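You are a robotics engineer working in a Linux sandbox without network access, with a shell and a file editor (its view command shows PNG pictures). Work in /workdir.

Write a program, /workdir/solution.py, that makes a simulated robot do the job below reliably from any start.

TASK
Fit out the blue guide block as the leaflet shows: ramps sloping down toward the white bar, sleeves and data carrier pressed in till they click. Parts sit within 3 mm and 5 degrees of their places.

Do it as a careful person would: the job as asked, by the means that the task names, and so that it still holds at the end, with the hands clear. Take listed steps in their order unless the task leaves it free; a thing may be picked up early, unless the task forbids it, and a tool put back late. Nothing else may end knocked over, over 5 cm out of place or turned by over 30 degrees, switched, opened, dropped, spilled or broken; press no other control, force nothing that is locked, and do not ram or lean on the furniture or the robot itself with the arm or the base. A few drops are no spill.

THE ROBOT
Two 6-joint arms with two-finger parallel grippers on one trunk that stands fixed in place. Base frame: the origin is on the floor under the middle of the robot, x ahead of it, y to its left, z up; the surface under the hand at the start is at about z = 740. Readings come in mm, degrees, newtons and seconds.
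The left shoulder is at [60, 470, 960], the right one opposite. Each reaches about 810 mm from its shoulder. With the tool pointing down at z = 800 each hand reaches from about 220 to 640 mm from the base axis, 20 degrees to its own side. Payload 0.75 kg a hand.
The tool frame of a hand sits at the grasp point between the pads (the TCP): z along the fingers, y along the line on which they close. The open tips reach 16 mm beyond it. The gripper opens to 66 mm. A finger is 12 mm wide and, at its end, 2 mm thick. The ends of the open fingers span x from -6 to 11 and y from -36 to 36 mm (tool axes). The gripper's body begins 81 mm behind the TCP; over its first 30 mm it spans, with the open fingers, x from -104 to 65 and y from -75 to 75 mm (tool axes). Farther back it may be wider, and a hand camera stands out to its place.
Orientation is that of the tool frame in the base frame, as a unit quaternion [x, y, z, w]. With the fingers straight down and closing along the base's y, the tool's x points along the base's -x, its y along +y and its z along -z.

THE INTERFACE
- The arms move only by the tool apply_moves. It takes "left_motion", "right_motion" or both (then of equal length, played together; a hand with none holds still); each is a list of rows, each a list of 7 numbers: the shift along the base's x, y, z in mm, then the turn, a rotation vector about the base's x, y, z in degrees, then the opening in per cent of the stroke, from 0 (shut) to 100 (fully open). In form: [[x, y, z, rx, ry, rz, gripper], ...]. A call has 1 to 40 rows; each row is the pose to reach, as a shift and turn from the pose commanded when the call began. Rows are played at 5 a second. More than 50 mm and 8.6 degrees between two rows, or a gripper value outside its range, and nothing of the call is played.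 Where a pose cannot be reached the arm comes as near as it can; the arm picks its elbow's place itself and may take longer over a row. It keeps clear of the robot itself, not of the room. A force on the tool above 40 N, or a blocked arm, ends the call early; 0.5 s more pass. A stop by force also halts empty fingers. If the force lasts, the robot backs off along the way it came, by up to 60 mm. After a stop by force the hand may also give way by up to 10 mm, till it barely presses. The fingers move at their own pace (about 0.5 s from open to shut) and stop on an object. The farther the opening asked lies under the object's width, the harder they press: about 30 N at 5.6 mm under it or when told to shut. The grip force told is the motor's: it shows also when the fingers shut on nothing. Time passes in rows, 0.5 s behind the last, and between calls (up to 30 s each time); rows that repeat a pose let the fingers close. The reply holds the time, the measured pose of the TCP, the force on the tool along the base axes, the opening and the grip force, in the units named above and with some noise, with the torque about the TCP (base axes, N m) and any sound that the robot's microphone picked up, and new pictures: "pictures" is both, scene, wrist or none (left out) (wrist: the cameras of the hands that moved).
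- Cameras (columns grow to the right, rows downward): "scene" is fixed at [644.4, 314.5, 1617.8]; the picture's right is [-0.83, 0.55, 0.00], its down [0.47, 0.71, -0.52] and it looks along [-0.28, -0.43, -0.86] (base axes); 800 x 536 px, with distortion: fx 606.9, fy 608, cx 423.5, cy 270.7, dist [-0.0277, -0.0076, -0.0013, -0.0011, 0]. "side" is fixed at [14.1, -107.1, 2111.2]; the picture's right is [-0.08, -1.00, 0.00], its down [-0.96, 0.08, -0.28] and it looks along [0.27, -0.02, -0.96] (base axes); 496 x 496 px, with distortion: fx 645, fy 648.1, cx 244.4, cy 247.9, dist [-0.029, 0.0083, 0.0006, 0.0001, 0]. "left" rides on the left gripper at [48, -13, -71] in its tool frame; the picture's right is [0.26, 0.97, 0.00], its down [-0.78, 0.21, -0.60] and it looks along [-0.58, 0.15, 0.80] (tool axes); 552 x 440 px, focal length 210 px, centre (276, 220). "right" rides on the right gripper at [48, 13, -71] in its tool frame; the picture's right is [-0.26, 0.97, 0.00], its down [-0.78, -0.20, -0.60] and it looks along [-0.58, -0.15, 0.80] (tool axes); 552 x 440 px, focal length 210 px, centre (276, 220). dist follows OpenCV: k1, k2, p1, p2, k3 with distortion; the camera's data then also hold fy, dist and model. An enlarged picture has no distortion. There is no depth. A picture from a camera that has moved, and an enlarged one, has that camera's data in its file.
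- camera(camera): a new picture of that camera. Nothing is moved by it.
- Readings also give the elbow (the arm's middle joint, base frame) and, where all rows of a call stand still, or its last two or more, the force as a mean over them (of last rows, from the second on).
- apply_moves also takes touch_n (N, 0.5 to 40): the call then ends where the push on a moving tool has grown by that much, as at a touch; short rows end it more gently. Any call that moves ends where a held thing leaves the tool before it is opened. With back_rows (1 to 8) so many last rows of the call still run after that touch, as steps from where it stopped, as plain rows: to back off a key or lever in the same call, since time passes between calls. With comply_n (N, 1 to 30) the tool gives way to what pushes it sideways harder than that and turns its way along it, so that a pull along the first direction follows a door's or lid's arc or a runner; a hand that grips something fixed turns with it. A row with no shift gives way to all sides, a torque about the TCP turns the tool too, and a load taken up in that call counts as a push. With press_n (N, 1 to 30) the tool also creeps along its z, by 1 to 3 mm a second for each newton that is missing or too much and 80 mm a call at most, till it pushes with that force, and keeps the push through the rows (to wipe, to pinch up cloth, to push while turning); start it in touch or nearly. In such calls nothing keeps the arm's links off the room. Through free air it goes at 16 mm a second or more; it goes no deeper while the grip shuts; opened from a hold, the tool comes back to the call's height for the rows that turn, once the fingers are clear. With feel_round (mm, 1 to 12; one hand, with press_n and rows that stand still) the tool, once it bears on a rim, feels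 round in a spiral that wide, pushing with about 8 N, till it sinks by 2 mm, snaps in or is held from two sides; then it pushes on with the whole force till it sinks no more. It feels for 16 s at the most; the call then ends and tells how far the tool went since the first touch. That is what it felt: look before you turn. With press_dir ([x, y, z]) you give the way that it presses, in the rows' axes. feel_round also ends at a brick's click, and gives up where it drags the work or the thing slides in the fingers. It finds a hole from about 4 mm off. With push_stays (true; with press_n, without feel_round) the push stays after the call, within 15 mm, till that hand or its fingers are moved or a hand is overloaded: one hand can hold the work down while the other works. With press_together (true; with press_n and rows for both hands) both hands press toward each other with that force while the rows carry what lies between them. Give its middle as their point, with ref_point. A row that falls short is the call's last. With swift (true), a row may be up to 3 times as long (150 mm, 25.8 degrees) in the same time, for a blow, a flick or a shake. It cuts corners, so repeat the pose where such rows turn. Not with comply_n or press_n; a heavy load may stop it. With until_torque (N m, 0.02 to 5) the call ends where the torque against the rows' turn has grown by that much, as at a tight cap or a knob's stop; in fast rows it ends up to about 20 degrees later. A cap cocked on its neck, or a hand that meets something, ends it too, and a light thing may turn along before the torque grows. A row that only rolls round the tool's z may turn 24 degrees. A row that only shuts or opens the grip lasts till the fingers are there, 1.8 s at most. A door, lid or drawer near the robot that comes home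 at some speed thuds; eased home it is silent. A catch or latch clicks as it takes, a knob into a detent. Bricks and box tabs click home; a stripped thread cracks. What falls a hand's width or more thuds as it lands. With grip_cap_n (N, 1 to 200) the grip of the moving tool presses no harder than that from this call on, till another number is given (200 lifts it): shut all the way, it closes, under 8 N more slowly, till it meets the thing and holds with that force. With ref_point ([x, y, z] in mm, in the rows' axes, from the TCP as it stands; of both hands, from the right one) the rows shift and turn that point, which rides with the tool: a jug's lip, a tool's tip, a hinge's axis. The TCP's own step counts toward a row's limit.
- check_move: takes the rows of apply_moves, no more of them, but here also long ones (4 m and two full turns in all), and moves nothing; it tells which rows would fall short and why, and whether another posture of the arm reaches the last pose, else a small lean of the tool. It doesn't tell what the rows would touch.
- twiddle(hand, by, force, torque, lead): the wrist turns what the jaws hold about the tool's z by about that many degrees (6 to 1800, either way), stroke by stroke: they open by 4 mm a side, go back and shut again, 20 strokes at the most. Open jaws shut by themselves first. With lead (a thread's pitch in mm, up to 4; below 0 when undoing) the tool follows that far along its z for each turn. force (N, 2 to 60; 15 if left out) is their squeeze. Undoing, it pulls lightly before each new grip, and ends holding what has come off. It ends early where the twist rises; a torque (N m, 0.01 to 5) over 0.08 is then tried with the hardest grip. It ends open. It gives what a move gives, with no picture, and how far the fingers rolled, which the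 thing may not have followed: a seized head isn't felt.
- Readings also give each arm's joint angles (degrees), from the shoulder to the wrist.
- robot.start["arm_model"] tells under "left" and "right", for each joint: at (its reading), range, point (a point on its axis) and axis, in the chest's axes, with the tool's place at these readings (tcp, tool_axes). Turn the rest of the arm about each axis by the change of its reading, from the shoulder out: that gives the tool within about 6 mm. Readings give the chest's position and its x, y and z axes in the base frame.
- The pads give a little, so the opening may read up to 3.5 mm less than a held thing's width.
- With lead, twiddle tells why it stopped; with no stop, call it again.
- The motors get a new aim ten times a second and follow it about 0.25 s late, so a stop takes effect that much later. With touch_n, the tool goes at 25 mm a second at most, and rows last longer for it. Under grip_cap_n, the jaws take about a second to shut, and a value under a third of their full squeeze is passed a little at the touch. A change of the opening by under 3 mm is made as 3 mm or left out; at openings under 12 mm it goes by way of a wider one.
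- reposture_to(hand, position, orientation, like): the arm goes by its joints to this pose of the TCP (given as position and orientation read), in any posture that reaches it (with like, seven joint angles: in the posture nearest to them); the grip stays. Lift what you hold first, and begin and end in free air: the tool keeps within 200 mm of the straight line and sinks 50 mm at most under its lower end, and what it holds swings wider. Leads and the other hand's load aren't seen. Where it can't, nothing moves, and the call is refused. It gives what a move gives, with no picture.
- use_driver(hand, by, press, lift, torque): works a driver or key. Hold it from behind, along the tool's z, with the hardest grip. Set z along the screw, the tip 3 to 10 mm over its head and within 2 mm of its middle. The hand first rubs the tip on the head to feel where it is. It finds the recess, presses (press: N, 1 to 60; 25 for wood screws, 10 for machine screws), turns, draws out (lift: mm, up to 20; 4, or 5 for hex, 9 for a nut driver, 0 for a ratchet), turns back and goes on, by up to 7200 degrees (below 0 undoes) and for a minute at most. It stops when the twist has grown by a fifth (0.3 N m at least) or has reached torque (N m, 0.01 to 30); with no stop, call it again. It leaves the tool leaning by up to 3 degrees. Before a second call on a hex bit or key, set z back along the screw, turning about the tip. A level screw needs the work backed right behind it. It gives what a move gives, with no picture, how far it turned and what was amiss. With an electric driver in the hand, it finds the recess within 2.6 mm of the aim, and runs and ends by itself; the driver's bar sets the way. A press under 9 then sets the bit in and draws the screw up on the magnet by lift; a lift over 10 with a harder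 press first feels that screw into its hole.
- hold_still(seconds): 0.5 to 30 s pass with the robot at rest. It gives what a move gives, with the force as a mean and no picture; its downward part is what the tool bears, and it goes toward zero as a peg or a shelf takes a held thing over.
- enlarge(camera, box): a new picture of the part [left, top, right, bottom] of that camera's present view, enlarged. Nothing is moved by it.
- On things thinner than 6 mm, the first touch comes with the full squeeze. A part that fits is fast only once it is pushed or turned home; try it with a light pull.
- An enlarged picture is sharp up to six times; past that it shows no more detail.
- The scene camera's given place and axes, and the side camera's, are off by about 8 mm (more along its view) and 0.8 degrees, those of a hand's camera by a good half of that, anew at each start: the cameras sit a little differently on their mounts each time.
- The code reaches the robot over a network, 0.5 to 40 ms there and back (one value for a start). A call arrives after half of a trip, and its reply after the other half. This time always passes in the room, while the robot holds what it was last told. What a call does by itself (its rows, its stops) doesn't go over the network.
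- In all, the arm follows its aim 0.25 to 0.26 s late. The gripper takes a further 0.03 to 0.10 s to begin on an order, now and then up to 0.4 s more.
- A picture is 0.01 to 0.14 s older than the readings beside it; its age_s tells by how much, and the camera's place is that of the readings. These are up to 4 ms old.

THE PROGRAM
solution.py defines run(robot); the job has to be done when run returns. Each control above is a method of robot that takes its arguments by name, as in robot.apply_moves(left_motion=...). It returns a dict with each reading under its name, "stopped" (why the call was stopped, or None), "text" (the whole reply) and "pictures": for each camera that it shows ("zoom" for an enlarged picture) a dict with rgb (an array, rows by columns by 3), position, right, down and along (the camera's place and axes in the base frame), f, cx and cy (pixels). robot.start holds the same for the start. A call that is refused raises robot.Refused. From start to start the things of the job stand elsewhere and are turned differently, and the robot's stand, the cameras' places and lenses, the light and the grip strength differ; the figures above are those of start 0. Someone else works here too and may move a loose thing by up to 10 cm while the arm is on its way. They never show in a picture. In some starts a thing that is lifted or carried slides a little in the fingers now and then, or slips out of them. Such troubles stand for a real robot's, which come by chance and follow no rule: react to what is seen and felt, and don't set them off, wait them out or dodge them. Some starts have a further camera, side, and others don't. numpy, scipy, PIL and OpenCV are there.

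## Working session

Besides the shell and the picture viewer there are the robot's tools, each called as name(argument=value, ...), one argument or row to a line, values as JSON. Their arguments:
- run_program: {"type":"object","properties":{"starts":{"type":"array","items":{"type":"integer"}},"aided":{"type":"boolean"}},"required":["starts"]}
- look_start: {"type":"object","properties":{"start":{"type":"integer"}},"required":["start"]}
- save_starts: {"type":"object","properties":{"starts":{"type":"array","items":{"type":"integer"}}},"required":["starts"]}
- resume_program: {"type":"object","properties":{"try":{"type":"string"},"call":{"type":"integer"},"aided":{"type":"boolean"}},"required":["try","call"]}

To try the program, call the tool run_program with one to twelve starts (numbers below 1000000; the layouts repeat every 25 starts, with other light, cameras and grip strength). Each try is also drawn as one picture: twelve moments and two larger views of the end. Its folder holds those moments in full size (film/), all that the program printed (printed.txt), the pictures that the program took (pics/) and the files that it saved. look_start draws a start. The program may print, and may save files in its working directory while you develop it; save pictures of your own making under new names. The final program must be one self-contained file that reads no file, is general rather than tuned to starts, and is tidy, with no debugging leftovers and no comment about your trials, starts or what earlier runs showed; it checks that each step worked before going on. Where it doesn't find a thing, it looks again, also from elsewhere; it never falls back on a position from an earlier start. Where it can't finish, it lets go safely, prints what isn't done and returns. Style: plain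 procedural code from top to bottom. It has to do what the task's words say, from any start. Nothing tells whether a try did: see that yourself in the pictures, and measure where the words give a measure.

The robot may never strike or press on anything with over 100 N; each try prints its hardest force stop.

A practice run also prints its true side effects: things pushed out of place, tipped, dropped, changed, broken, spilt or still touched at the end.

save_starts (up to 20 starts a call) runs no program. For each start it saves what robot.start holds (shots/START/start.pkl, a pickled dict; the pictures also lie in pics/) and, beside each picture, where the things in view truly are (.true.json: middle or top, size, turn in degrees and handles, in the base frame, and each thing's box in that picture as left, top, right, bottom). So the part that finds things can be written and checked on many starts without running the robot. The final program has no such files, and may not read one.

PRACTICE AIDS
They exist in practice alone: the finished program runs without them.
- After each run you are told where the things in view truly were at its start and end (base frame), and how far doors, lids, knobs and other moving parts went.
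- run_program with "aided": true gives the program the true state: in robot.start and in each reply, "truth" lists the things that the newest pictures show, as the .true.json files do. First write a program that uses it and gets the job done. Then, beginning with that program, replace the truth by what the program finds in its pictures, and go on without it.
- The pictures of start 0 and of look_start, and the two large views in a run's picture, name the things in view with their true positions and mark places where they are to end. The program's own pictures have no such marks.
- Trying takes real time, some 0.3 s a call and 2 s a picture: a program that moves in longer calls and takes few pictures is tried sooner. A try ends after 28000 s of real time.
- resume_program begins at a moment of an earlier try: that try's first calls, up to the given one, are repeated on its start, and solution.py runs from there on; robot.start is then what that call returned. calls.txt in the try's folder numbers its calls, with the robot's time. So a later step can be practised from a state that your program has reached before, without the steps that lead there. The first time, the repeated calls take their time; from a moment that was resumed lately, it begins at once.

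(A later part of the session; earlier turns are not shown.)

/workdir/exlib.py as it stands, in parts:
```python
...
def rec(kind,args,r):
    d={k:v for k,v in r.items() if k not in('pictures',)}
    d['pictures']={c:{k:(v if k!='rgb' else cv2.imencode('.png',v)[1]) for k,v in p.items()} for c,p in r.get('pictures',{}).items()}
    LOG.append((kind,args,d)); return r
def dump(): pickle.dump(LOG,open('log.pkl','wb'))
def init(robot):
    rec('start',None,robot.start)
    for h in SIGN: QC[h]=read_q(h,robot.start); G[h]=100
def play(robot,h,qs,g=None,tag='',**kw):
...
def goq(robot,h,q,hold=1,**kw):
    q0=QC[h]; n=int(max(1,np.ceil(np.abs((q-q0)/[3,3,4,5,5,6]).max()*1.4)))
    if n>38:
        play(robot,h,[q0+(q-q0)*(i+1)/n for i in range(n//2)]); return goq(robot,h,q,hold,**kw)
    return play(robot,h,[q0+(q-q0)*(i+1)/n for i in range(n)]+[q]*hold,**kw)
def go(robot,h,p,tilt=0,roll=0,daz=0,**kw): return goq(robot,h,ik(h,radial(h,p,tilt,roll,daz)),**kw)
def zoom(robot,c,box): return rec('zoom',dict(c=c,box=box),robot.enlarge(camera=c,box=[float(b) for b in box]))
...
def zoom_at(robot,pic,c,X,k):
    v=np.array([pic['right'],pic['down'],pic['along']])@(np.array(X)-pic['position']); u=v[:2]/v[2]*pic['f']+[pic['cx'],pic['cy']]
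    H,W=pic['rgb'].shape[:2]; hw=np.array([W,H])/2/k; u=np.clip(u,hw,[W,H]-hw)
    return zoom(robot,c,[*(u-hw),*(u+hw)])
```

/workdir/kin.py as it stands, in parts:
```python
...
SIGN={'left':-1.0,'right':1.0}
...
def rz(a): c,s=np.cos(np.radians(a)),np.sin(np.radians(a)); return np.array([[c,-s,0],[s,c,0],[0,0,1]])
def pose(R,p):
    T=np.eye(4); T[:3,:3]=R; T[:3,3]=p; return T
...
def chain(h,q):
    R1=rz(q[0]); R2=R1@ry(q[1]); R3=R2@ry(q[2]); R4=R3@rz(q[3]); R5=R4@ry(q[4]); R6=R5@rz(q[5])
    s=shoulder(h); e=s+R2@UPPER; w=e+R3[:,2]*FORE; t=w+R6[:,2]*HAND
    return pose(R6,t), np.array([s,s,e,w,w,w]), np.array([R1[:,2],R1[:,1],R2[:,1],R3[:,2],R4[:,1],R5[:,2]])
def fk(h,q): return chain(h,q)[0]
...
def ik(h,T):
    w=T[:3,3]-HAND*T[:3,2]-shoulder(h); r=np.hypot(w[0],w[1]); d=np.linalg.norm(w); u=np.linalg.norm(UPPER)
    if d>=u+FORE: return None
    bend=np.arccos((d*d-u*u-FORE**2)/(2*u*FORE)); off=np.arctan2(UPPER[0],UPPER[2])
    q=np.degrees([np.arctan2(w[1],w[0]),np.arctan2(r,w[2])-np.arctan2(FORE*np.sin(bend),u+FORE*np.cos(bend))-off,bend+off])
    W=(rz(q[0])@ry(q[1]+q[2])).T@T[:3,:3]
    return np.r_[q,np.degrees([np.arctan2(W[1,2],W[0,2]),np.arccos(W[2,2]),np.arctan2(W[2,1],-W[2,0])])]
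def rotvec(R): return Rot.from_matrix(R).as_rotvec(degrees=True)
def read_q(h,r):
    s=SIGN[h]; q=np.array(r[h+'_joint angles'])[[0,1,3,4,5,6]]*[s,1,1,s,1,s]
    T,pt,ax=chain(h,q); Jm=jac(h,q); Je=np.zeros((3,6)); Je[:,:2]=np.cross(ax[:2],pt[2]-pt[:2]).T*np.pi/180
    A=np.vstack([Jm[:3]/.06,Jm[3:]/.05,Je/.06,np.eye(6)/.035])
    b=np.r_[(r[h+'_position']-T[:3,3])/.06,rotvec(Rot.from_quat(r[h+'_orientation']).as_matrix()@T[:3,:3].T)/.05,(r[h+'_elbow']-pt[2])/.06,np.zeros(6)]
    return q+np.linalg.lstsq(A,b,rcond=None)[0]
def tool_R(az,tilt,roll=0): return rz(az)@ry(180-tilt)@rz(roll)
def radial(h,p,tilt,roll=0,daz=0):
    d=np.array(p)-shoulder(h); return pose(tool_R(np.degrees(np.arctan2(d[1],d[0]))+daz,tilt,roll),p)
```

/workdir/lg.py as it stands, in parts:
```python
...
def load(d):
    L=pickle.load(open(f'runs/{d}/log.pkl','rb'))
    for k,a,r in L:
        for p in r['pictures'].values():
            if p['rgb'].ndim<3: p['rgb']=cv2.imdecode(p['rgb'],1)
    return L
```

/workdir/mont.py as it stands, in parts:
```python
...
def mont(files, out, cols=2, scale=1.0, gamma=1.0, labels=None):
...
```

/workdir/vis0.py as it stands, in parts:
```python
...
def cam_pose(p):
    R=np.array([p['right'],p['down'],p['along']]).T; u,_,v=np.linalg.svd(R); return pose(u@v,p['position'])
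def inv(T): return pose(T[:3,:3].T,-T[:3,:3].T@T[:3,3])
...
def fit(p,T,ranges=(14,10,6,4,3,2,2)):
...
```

View /workdir/my/a.png

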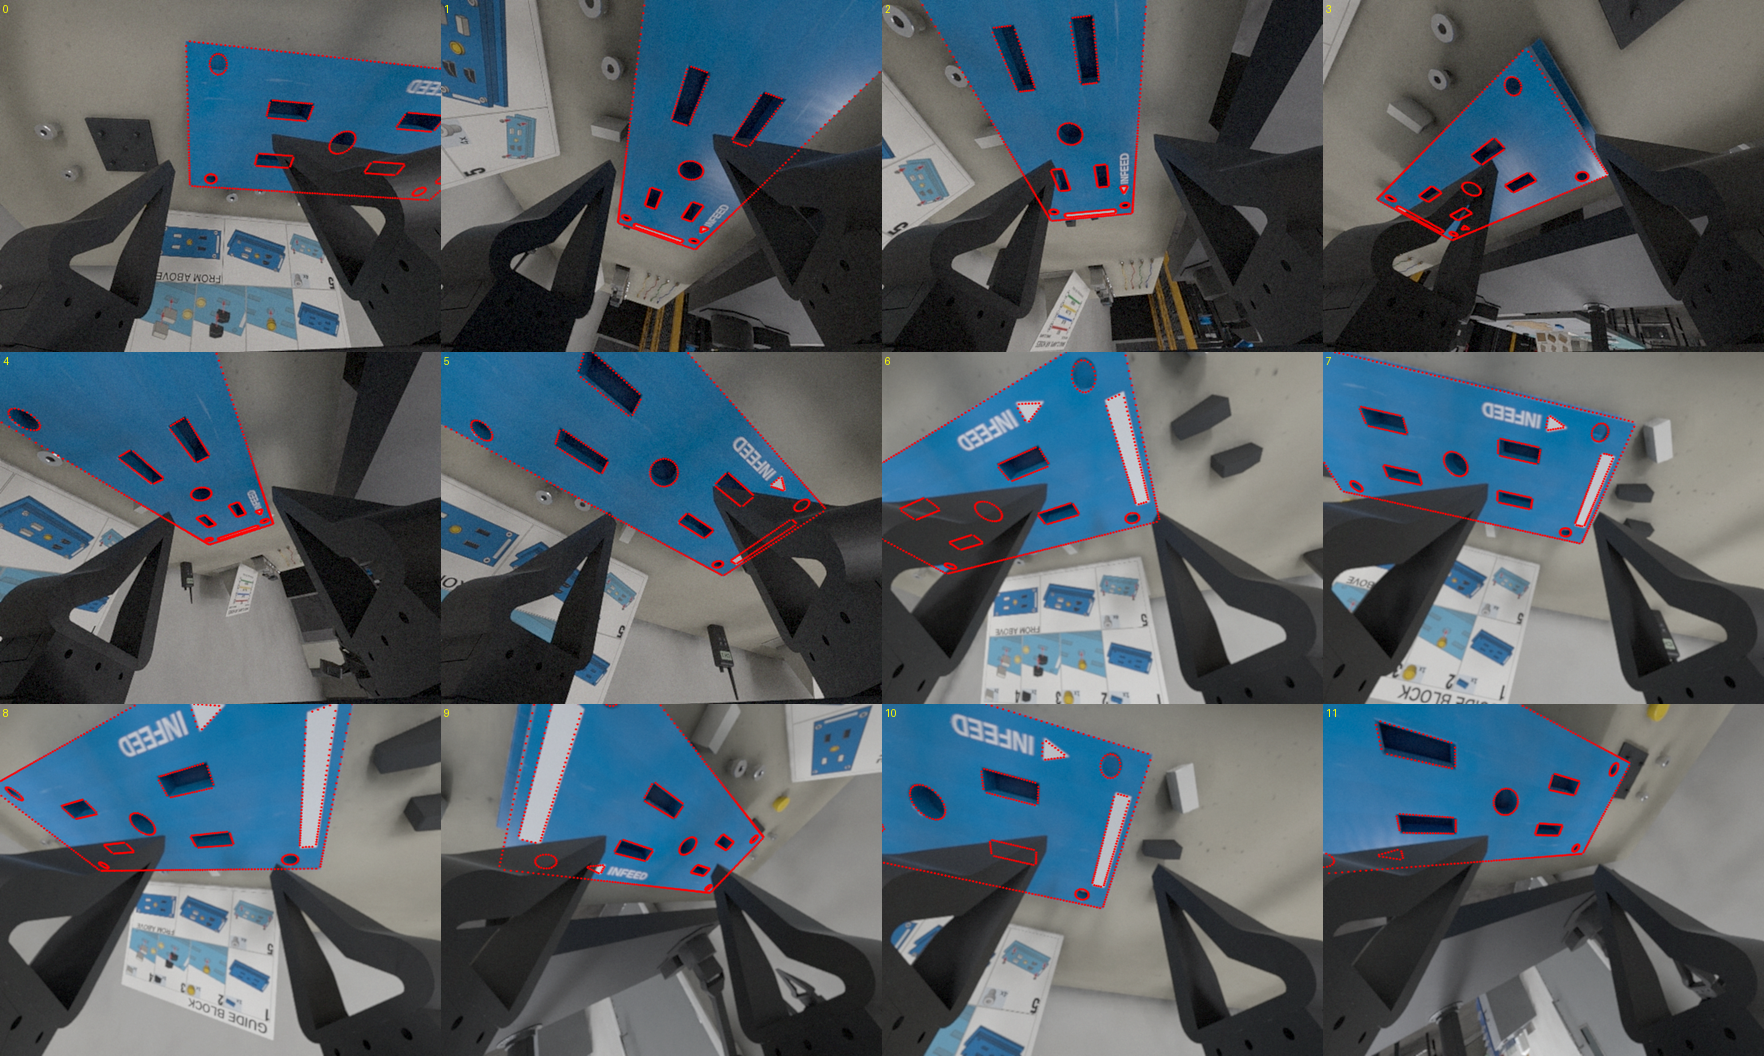

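```bash
cd /workdir; cat > t5.py <<'E'
from vis0 import *; from scipy.optimize import least_squares
D=pickle.load(open('my/cal.pkl','rb'))
def grav(h,q):
    T,pt,ax=chain(h,q); e,w=pt[2],pt[3]; s=pt[0]
    ms=[(0.8,s+.68*(e-s)),(.32,e+.35*(w-e)),(.41,e+.85*(w-e)),(.12,w+T[:3,2]*45),(.75,w+T[:3,2]*100-T[:3,0]*20)]
    first=[0,0,1,2,3,4]
    return np.array([sum(np.cross((c-pt[j])/1000,[0,0,-9.81*m])@ax[j] for m,c in ms[first[j]:]) for j in range(6)])
def dpose(x): return pose(Rot.from_rotvec(x[3:6],degrees=True).as_matrix(),x[:3])
for mode in (0,1,2,3):
  print('mode',mode)
  for st in D:
    data=[d for d in D[st] if d['n']>150 and d['tag'][:4]!='step']
    for d in data:
        d['g']=grav(d['h'],d['q']); d['M']=inv(fk(d['h'],d['q']))@d['Tc']; d['s']=np.sign(d['qs'][-1]-d['qs'][-4]) if len(d['qs'])>3 else np.zeros(6)
    M0={h:np.mean([d['M'] for d in data if d['h']==h],0) for h in SIGN}
    def res(x,raw=False):
        Bx=pose(rz(x[2]),[x[0],x[1],0]); c=pose(np.eye(3),[400,-100,0]); Bx=c@Bx@inv(c); out=[]
        for d in data:
            y=x[3:27] if d['h']=='left' else x[27:51]
            q=d['q']+y[:6]+(mode>0)*y[12:18]*d['g']+(mode==2)*y[18:24]*np.tanh(d['g']/.05)+(mode==3)*y[18:24]*d['s']
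            T=fk(d['h'],q)@M0[d['h']]@dpose(y[6:12]); Tt=Bx@d['Tt']
            out.append(np.r_[Tt[:3,3]-T[:3,3],rotvec(Tt[:3,:3]@T[:3,:3].T)])
        out=np.array(out)
        if raw: return out
        sg=np.r_[2,2,.4,np.tile(np.r_[[3]*6,[4]*3,[.5]*3,[3]*6,[1]*6],2)]
        return np.r_[(out/[.7,.7,.7,.2,.2,.2]).ravel(),x/sg]
    s=least_squares(res,np.zeros(51),loss='soft_l1',max_nfev=25); x=s.x; o=res(x,True)
    print(st,'mad',1.48*np.median(abs(o),0),'blk',x[:3])
    if mode>0:
      for y in (x[3:27],x[27:]): print('   off',y[:6],'mnt',y[6:12],'cmp',y[13:18],'bl',y[18:24] if mode>1 else '')
print(M0); print(np.std([d['M'] for d in data if d['h']=='left'],0))
E
time python3 t5.py
```

```text
mode 0
0 mad [1.35 0.75 0.65 0.18 0.33 0.09] blk [ 9.96 -0.03  0.41]
3 mad [0.96 0.48 0.52 0.1  0.27 0.1 ] blk [-5.83 -1.68 -0.22]
10 mad [1.68 0.74 0.65 0.24 0.43 0.15] blk [7.13 3.35 0.49]
mode 1
0 mad [1.27 0.73 0.71 0.16 0.28 0.09] blk [10.37  0.5   0.43]
   off [ 1.2  -0.76 -0.44 -2.55 -2.21 -0.3 ] mnt [-1.3  -3.29 -1.45 -0.25  0.12  0.1 ] cmp [ 0.01  0.25 -0.27  0.37 -0.19] bl 
   off [-0.83  0.27 -0.33  1.6  -2.52 -3.36] mnt [  0.11  -2.21 -10.5   -0.59  -0.07  -0.14] cmp [-0.04  0.07  0.03  0.05 -1.76] bl 
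3 mad [0.92 0.46 0.46 0.1  0.26 0.09] blk [-5.88 -1.54 -0.21]
   off [ 0.74 -0.69  1.04 -2.61  1.09 -4.49] mnt [ 2.17 -3.79  3.76  0.    0.01 -0.11] cmp [ 0.03 -0.18  0.3   0.17 -1.42] bl 
   off [-0.11 -0.14  0.21 -0.49  1.94 -2.28] mnt [-2.14  5.06 -0.13  0.15  0.05  0.01] cmp [-0.01  0.03  0.04 -0.34 -0.73] bl 
10 mad [1.61 0.6  0.61 0.23 0.42 0.12] blk [7.83 3.22 0.5 ]
   off [ 0.68  0.5   0.38 -0.07  0.67  4.52] mnt [ 0.72 -2.97 -5.27 -0.32 -0.1   0.  ] cmp [ 0.   -0.34 -0.51 -0.12 -2.03] bl 
   off [ 1.08  0.57 -1.42 -2.36 -3.09 -0.22] mnt [ 0.63  5.82 -6.59 -0.05  0.45  0.26] cmp [-0.05  0.36 -0.06 -0.43 -1.58] bl 
mode 2
0 mad [1.21 0.79 0.73 0.17 0.26 0.09] blk [10.46  0.51  0.43]
   off [ 1.21 -0.67 -0.35 -2.55 -2.67 -0.29] mnt [-1.31 -3.29 -1.53 -0.23  0.11  0.09] cmp [ 0.01  0.23 -0.24  0.14  0.02] bl [ 0.   -0.07 -0.04 -0.02  0.52 -0.01]
   off [-0.83  0.27 -0.25  1.59 -2.59 -3.35] mnt [  0.13  -2.05 -10.53  -0.63  -0.06  -0.13] cmp [-0.04  0.06 -0.14 -0.18 -0.13] bl [-0.    0.03 -0.03  0.06  0.14 -0.15]
3 mad [0.92 0.43 0.45 0.11 0.25 0.1 ] blk [-5.8  -1.56 -0.19]
   off [ 0.74 -0.62  0.89 -2.61  1.15 -4.5 ] mnt [ 2.15 -3.78  3.76 -0.    0.02 -0.11] cmp [ 0.02 -0.17  0.18  0.27 -0.68] bl [ 0.   -0.07  0.1   0.04 -0.09 -0.06]
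   off [-0.12 -0.11  0.18 -0.48  1.82 -2.3 ] mnt [-2.15  5.18 -0.13  0.12  0.05  0.  ] cmp [-0.01  0.03 -0.26 -0.56  0.88] bl [ 0.   -0.01  0.02  0.09  0.19 -0.16]
10 mad [1.63 0.67 0.58 0.22 0.41 0.15] blk [7.92 3.3  0.51]
   off [ 0.69  0.45  0.34 -0.07  0.81  4.52] mnt [ 0.72 -2.97 -5.28 -0.32 -0.1   0.  ] cmp [ 0.   -0.34 -0.48 -0.1  -1.04] bl [-0.    0.05  0.04 -0.01 -0.16 -0.08]
   off [ 1.08  0.55 -1.49 -2.34 -2.94 -0.22] mnt [ 0.69  5.96 -6.58 -0.09  0.47  0.27] cmp [-0.05  0.41 -0.75 -0.31  0.36] bl [ 0.    0.06 -0.15  0.18 -0.18 -0.23]
mode 3
0 mad [1.01 0.71 0.55 0.17 0.28 0.09] blk [10.38  0.86  0.45]
   off [ 1.22 -0.44 -0.45 -2.58 -2.38 -0.28] mnt [-1.38 -2.81 -2.11 -0.28  0.11  0.1 ] cmp [-0.03  0.29 -0.2   0.42  0.17] bl [-0.02 -0.07 -0.19  0.   -0.08 -0.03]
   off [-0.79  0.39 -0.35  1.59 -2.54 -3.33] mnt [  0.14  -2.19 -10.51  -0.58  -0.06  -0.13] cmp [-0.06  0.06 -0.13  0.15 -1.55] bl [-0.01  0.03 -0.   -0.03  0.03  0.01]
3 mad [0.96 0.52 0.47 0.09 0.25 0.11] blk [-6.06 -1.65 -0.22]
   off [ 0.72 -0.77  1.01 -2.6   1.09 -4.51] mnt [ 2.1  -3.82  3.79 -0.02  0.01 -0.12] cmp [ 0.03 -0.18  0.29  0.22 -0.96] bl [-0.01 -0.05 -0.04 -0.04 -0.01 -0.06]
   off [-0.12 -0.29  0.17 -0.49  1.94 -2.28] mnt [-2.14  4.91  0.08  0.14  0.06  0.01] cmp [ 0.01  0.05  0.02 -0.18 -0.45] bl [ 0.02 -0.02  0.   -0.02  0.03 -0.04]
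10 mad [1.49 0.7  0.63 0.22 0.41 0.13] blk [7.79 3.23 0.5 ]
   off [ 0.67  0.44  0.64 -0.07  0.66  4.52] mnt [ 0.71 -3.05 -5.23 -0.32 -0.1   0.01] cmp [ 0.01 -0.41 -0.54 -0.07 -2.31] bl [ 0.02 -0.   -0.02  0.    0.01  0.01]
   off [ 1.08  0.47 -1.53 -2.35 -3.11 -0.24] mnt [ 0.66  5.67 -6.4  -0.07  0.46  0.26] cmp [-0.03  0.38  0.21 -0.02 -1.45] bl [ 0.01 -0.    0.03  0.01  0.09 -0.1 ]
{'left': array([[  0.26,  -0.78,  -0.58,  49.12],
       [  0.97,   0.21,   0.15, -12.52],
       [ -0.  ,  -0.6 ,   0.8 , -71.22],
       [  0.  ,   0.  ,   0.  ,   1.  ]]), 'right': array([[ -0.26,  -0.78,  -0.58,  47.99],
       [  0.97,  -0.21,  -0.15,  13.05],
       [ -0.  ,  -0.6 ,   0.8 , -70.9 ],
       [  0.  ,   0.  ,   0.  ,   1.  ]])}
[[0.   0.   0.   0.56]
 [0.   0.   0.   0.89]
 [0.   0.   0.   0.31]
 [0.   0.   0.   0.  ]]
real	1m34.722s
user	1m56.149s
sys	0m0.064s
```

```bash
cd /workdir; cat > t6.py <<'E'
from vis0 import *; from lg import load; from mont import mont
for st in (0,10):
  L=load(f'005_start{st}')
  for h in SIGN:
    E=[]
    for k,a,r in L:
        if k=='move' and a['h']==h and r['pictures']:
            s=SIGN[h]; q=np.array(r[h+'_joint angles'])[[0,1,3,4,5,6]]*[s,1,1,s,1,s]; T=fk(h,q); Tr=pose(Rot.from_quat(r[h+'_orientation']).as_matrix(),r[h+'_position'])
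            M=inv(Tr)@cam_pose(r['pictures'][h])
            E.append(np.r_[Tr[:3,3]-T[:3,3],M[:3,3],r['chest position'],r[h+'_elbow']-chain(h,q)[1][2]])
    print(h,np.mean(E,0),'\n    ',np.std(E,0))
  m=L[0][2]['arm_model']['left']; print(m['point'],m['tcp'],m['at'])
L=load('005_start0'); D=pickle.load(open('my/cal.pkl','rb'))[0]
P=[(a,r['pictures'][a['h']]) for k,a,r in L if k=='move' and r['pictures']]
th=[t for t in L[0][2]['truth'] if t['name']=='guide block'][0]; B=pose(rz(th['yaw']),[*th['centre'][:2],825])
ims=[]
for i in (14,20,len(D)-2,len(D)-6):
    p=P[i][1]; T,n,m,H,(U,N,r,idx,fc)=fit(p,inv(D[i]['Tt'])@B,(2,2)); k=2
    im=cv2.resize((255*(p['rgb']/255.)**.7).astype(np.uint8),None,fx=k,fy=k,interpolation=cv2.INTER_CUBIC)
    for u,nn,rr in zip((U+.5)*k-.5,N,r): cv2.line(im,tuple((u*8).astype(int)),tuple(((u+nn*rr*20)*8).astype(int)),(255,0,0),1,cv2.LINE_AA,3)
    ims.append(im[:600])
mont(ims,'my/a.png',2,.85)
E
time python3 t6.py
```

```text
left [ -0.05  -0.07  -0.13  47.44 -11.62 -70.52  -0.1    0.   960.    -0.14  -0.06  -0.13] 
     [0.31 0.28 0.28 1.4  0.95 0.39 0.   0.   0.   0.3  0.29 0.33]
right [  0.03   0.12   0.04  47.68  12.3  -71.04  -0.1    0.   960.    -0.07  -0.03   0.1 ] 
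     [0.2  0.21 0.29 0.44 0.31 0.19 0.   0.   0.   0.29 0.32 0.28]
[[60.0, 470.0, -48.0], [60.0, 470.0, 0.0], [60.0, 470.0, 0.0], [184.5, 287.4, 211.5], [297.1, 122.4, 220.2], [353.3, 39.8, 224.6], [352.4, 41.2, 119.9]] [351.6, 42.4, 24.9] [55.71, 35.03, 0.0, 52.46, 0.02, 93.41, 55.66]
left [ -0.05  -0.08   0.01  49.02 -12.46 -71.26   0.     0.2  959.9   -0.07   0.06  -0.02] 
     [0.28 0.28 0.33 0.69 0.87 0.35 0.   0.   0.   0.27 0.33 0.32]
right [  0.03   0.05  -0.02  48.02  13.12 -70.96   0.     0.2  959.9   -0.01  -0.08   0.07] 
     [0.26 0.24 0.34 0.32 0.23 0.15 0.   0.   0.   0.3  0.34 0.31]
[[60.0, 470.0, -48.0], [60.0, 470.0, 0.0], [60.0, 470.0, 0.0], [178.7, 301.9, 226.3], [293.3, 139.7, 249.9], [350.5, 58.6, 261.7], [349.6, 60.0, 157.0]] [348.8, 61.4, 62.0] [54.77, 31.05, 0.01, 52.17, -0.05, 97.73, 54.59]
real	0m2.996s
user	0m2.918s
sys	0m0.172s
```

View /workdir/my/a.png

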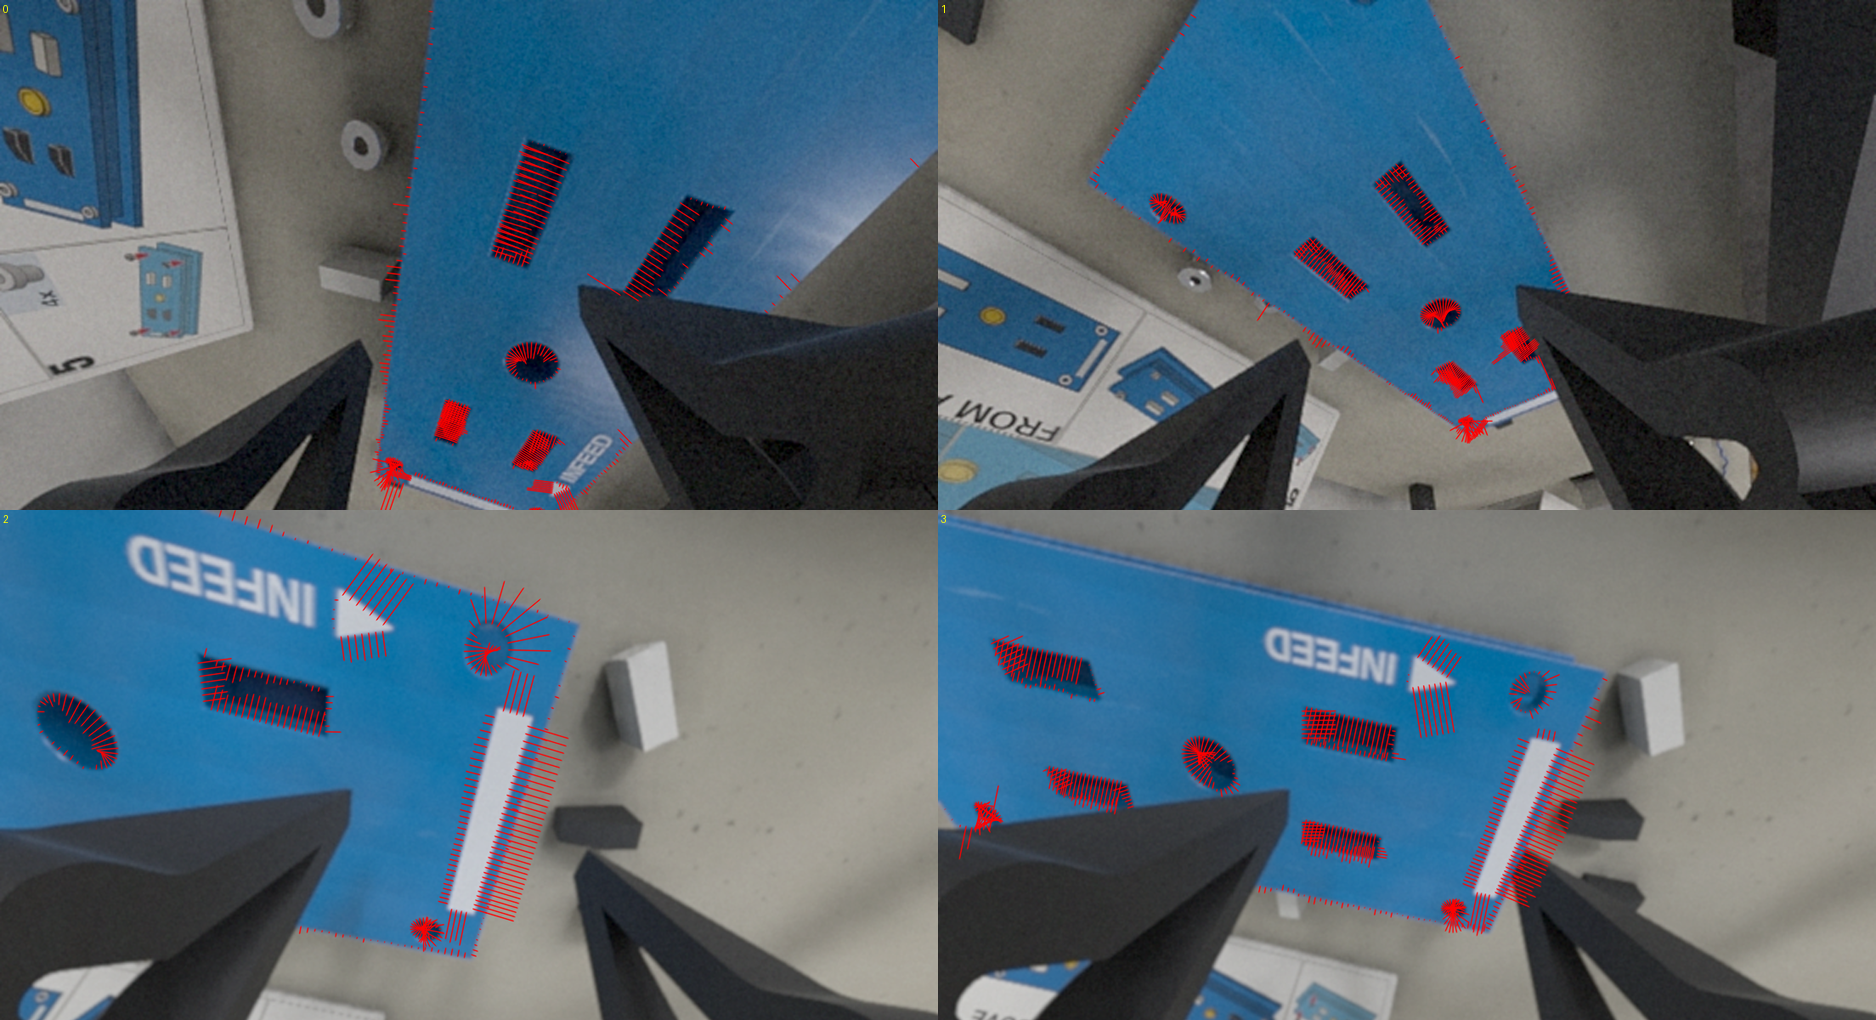

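```bash
cd /workdir; cat >> exlib.py <<'E'
def sync(robot,h,q):
    T=fk(h,q); r=robot.reposture_to(hand=h,position=T[:3,3].tolist(),orientation=Rot.from_matrix(T[:3,:3]).as_quat().tolist())
    QC[h]=np.array(q,float); rec('sync',dict(h=h,q=q),r); print('sync',h,read_q(h,r)-q,r['stopped'],r['clock']); return r
def run(robot):
    import traceback
    try: main(robot)
    except Exception as e: traceback.print_exc()
    dump()
E
cat kin.py exlib.py - > solution.py <<'E'
def main(robot):
    init(robot)
    TH=robot.start['truth']
    th=[t for t in TH if t['name']=='guide block'][0]; B=pose(rz(th['yaw']),[*th['centre'][:2],825])
    b=lambda x,y,z:(B@[x,y,z,1])[:3]
    for h in SIGN: sync(robot,h,ik(h,radial(h,[300,-400*SIGN[h],1020],0)))
    def see(h,X,off,tilt,roll,k,tag):
        T=radial(h,X,tilt,roll); T[:3,3]=X+np.array([0,0,off[1]])+T[:3,0]*off[0]
        r=goq(robot,h,ik(h,T),pictures='wrist',tag=tag,hold=2); zoom_at(robot,r['pictures'][h],h,X,k); return r
    for h in SIGN:
        s=SIGN[h]
        go(robot,h,b(130*s,0,110))
        for X in ([b(78*s,-32,0),b(160*s,-68,0)]+([b(0,0,0)] if s>0 else [])):
            for tilt,roll in((0,0),(20,50),(30,0)):
                if ik(h,radial(h,X+[0,0,50],tilt,roll)) is not None: see(h,X,(0,50),tilt,roll,3,'hole')
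        go(robot,h,b(130*s,0,60),roll=-70*s)
        for g in (100,60,36,25,0):
            r=play(robot,h,[QC[h]]*4,g=g,pictures='wrist',tag='finger'); zoom(robot,h,[184,110,368,257])
        play(robot,h,[QC[h]],g=100); go(robot,h,b(130*s,0,110))
        for name in(['ramp shoe','flat shoe'] if s<0 else ['bolt sleeve','data carrier']):
            t=max([t for t in TH if t['name']==name and (t['centre'][1]>0)==(s<0)],key=lambda t:abs(t['centre'][1])); X=np.array(t['centre'])
            go(robot,h,X+[0,0,170])
            for tilt,roll in((0,-60),(0,0),(0,60),(0,120),(15,0),(30,0)):
                see(h,X,(-10,70),tilt,roll,3,name)
            go(robot,h,X+[0,0,170])
        for roll in (0,90):
          for g in (100,30):
            X=np.array([400,-330*s,950]); T=pose(tool_R(0,0,roll),X); goq(robot,h,ik(h,T),g=g,hold=3,tag='shape')
            if s<0 or g==100: zoom_at(robot,robot.start['pictures']['scene'],'scene',X+[0,0,70],1.6)
        go(robot,h,[300,-400*s,1020])
E
```

```text
(no output)
```

run_program(
  starts=[5],
  aided=true,
)

```text
start 5: the program ran to its end; ended at 260 s after 130 calls; force stops 0; side effects: none; picture: runs/006_start5/film.png
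truly, at the start (base frame, mm): guide block middle [435.0, -97.0, 782.0], turned -72.0 degrees; ramp shoe middle [335.0, 420.0, 759.0], turned 46.0 degrees; ramp shoe middle [435.0, 246.0, 759.0], turned -98.0 degrees; flat shoe middle [431.0, 167.0, 759.0], turned 119.0 degrees; flat shoe middle [386.0, 254.0, 759.0], turned -75.0 degrees; bolt sleeve middle [696.0, -367.0, 753.0], turned -176.0 degrees; bolt sleeve middle [607.0, -381.0, 753.0], turned -24.0 degrees; bolt sleeve middle [394.0, -402.0, 753.0], turned 29.0 degrees; bolt sleeve middle [330.0, -354.0, 753.0], turned 156.0 degrees; data carrier middle [536.0, -493.0, 751.0], turned 43.0 degrees
truly, at the end (base frame, mm): guide block middle [435.0, -97.0, 782.0], turned -72.0 degrees; ramp shoe middle [335.0, 420.0, 759.0], turned 46.0 degrees; ramp shoe middle [435.0, 246.0, 759.0], turned -98.0 degrees; flat shoe middle [431.0, 167.0, 759.0], turned 119.0 degrees; flat shoe middle [386.0, 254.0, 759.0], turned -75.0 degrees; bolt sleeve middle [696.0, -367.0, 753.0], turned -176.0 degrees; bolt sleeve middle [607.0, -381.0, 753.0], turned -24.0 degrees; bolt sleeve middle [394.0, -402.0, 753.0], turned 29.0 degrees; bolt sleeve middle [330.0, -354.0, 753.0], turned 156.0 degrees; data carrier middle [536.0, -493.0, 751.0], turned 43.0 degrees; blue hose plug middle [285.0, 655.0, 747.0], turned 90.0 degrees; green hose plug middle [330.0, 655.0, 747.0], turned 90.0 degrees
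sync left [-0.13  1.37 -0.01  0.06  0.06 -0.3 ] None 1.7
sync right [ 0.23  1.58 -0.41 -0.1   0.47  0.34] None 3.2
```

```bash
cd /workdir; cat > t7.py <<'E'
from vis0 import *; from lg import load; from mont import mont
L=load('006_start5'); G={}
for i,(k,a,r) in enumerate(L):
    if k=='zoom': G.setdefault(L[i-1][1]['tag'],[]).append((i,r['pictures']['zoom']['rgb']))
for t,v in G.items(): print(t,[i for i,_ in v])
def m(v,o,c,s): mont([x for _,x in v],o,c,s,.7,[str(i) for i,_ in v])
m(G['hole'][:6]+G['hole'][-3:]+G['finger'][:1]+G['finger'][7:8]+G['finger'][9:],'my/a.png',4,.85)
m(G['ramp shoe'][:4]+G['flat shoe'][1:5]+G['bolt sleeve'][::3]+G['data carrier'][::3],'my/b.png',4,.85)
m(G['shape'],'my/c.png',3,.75)
E
time python3 t7.py
```

```text
hole [5, 7, 9, 11, 13, 66, 68, 70, 72, 74, 76, 78, 80, 82]
finger [16, 18, 20, 22, 24, 85, 87, 89, 91, 93]
ramp shoe [29, 31, 33, 35, 37, 39]
flat shoe [43, 45, 47, 49, 51, 53]
shape [56, 58, 60, 62, 125, 128]
bolt sleeve [98, 100, 102, 104, 106, 108]
data carrier [112, 114, 116, 118, 120, 122]
real	0m4.766s
user	0m4.668s
sys	0m0.220s
```

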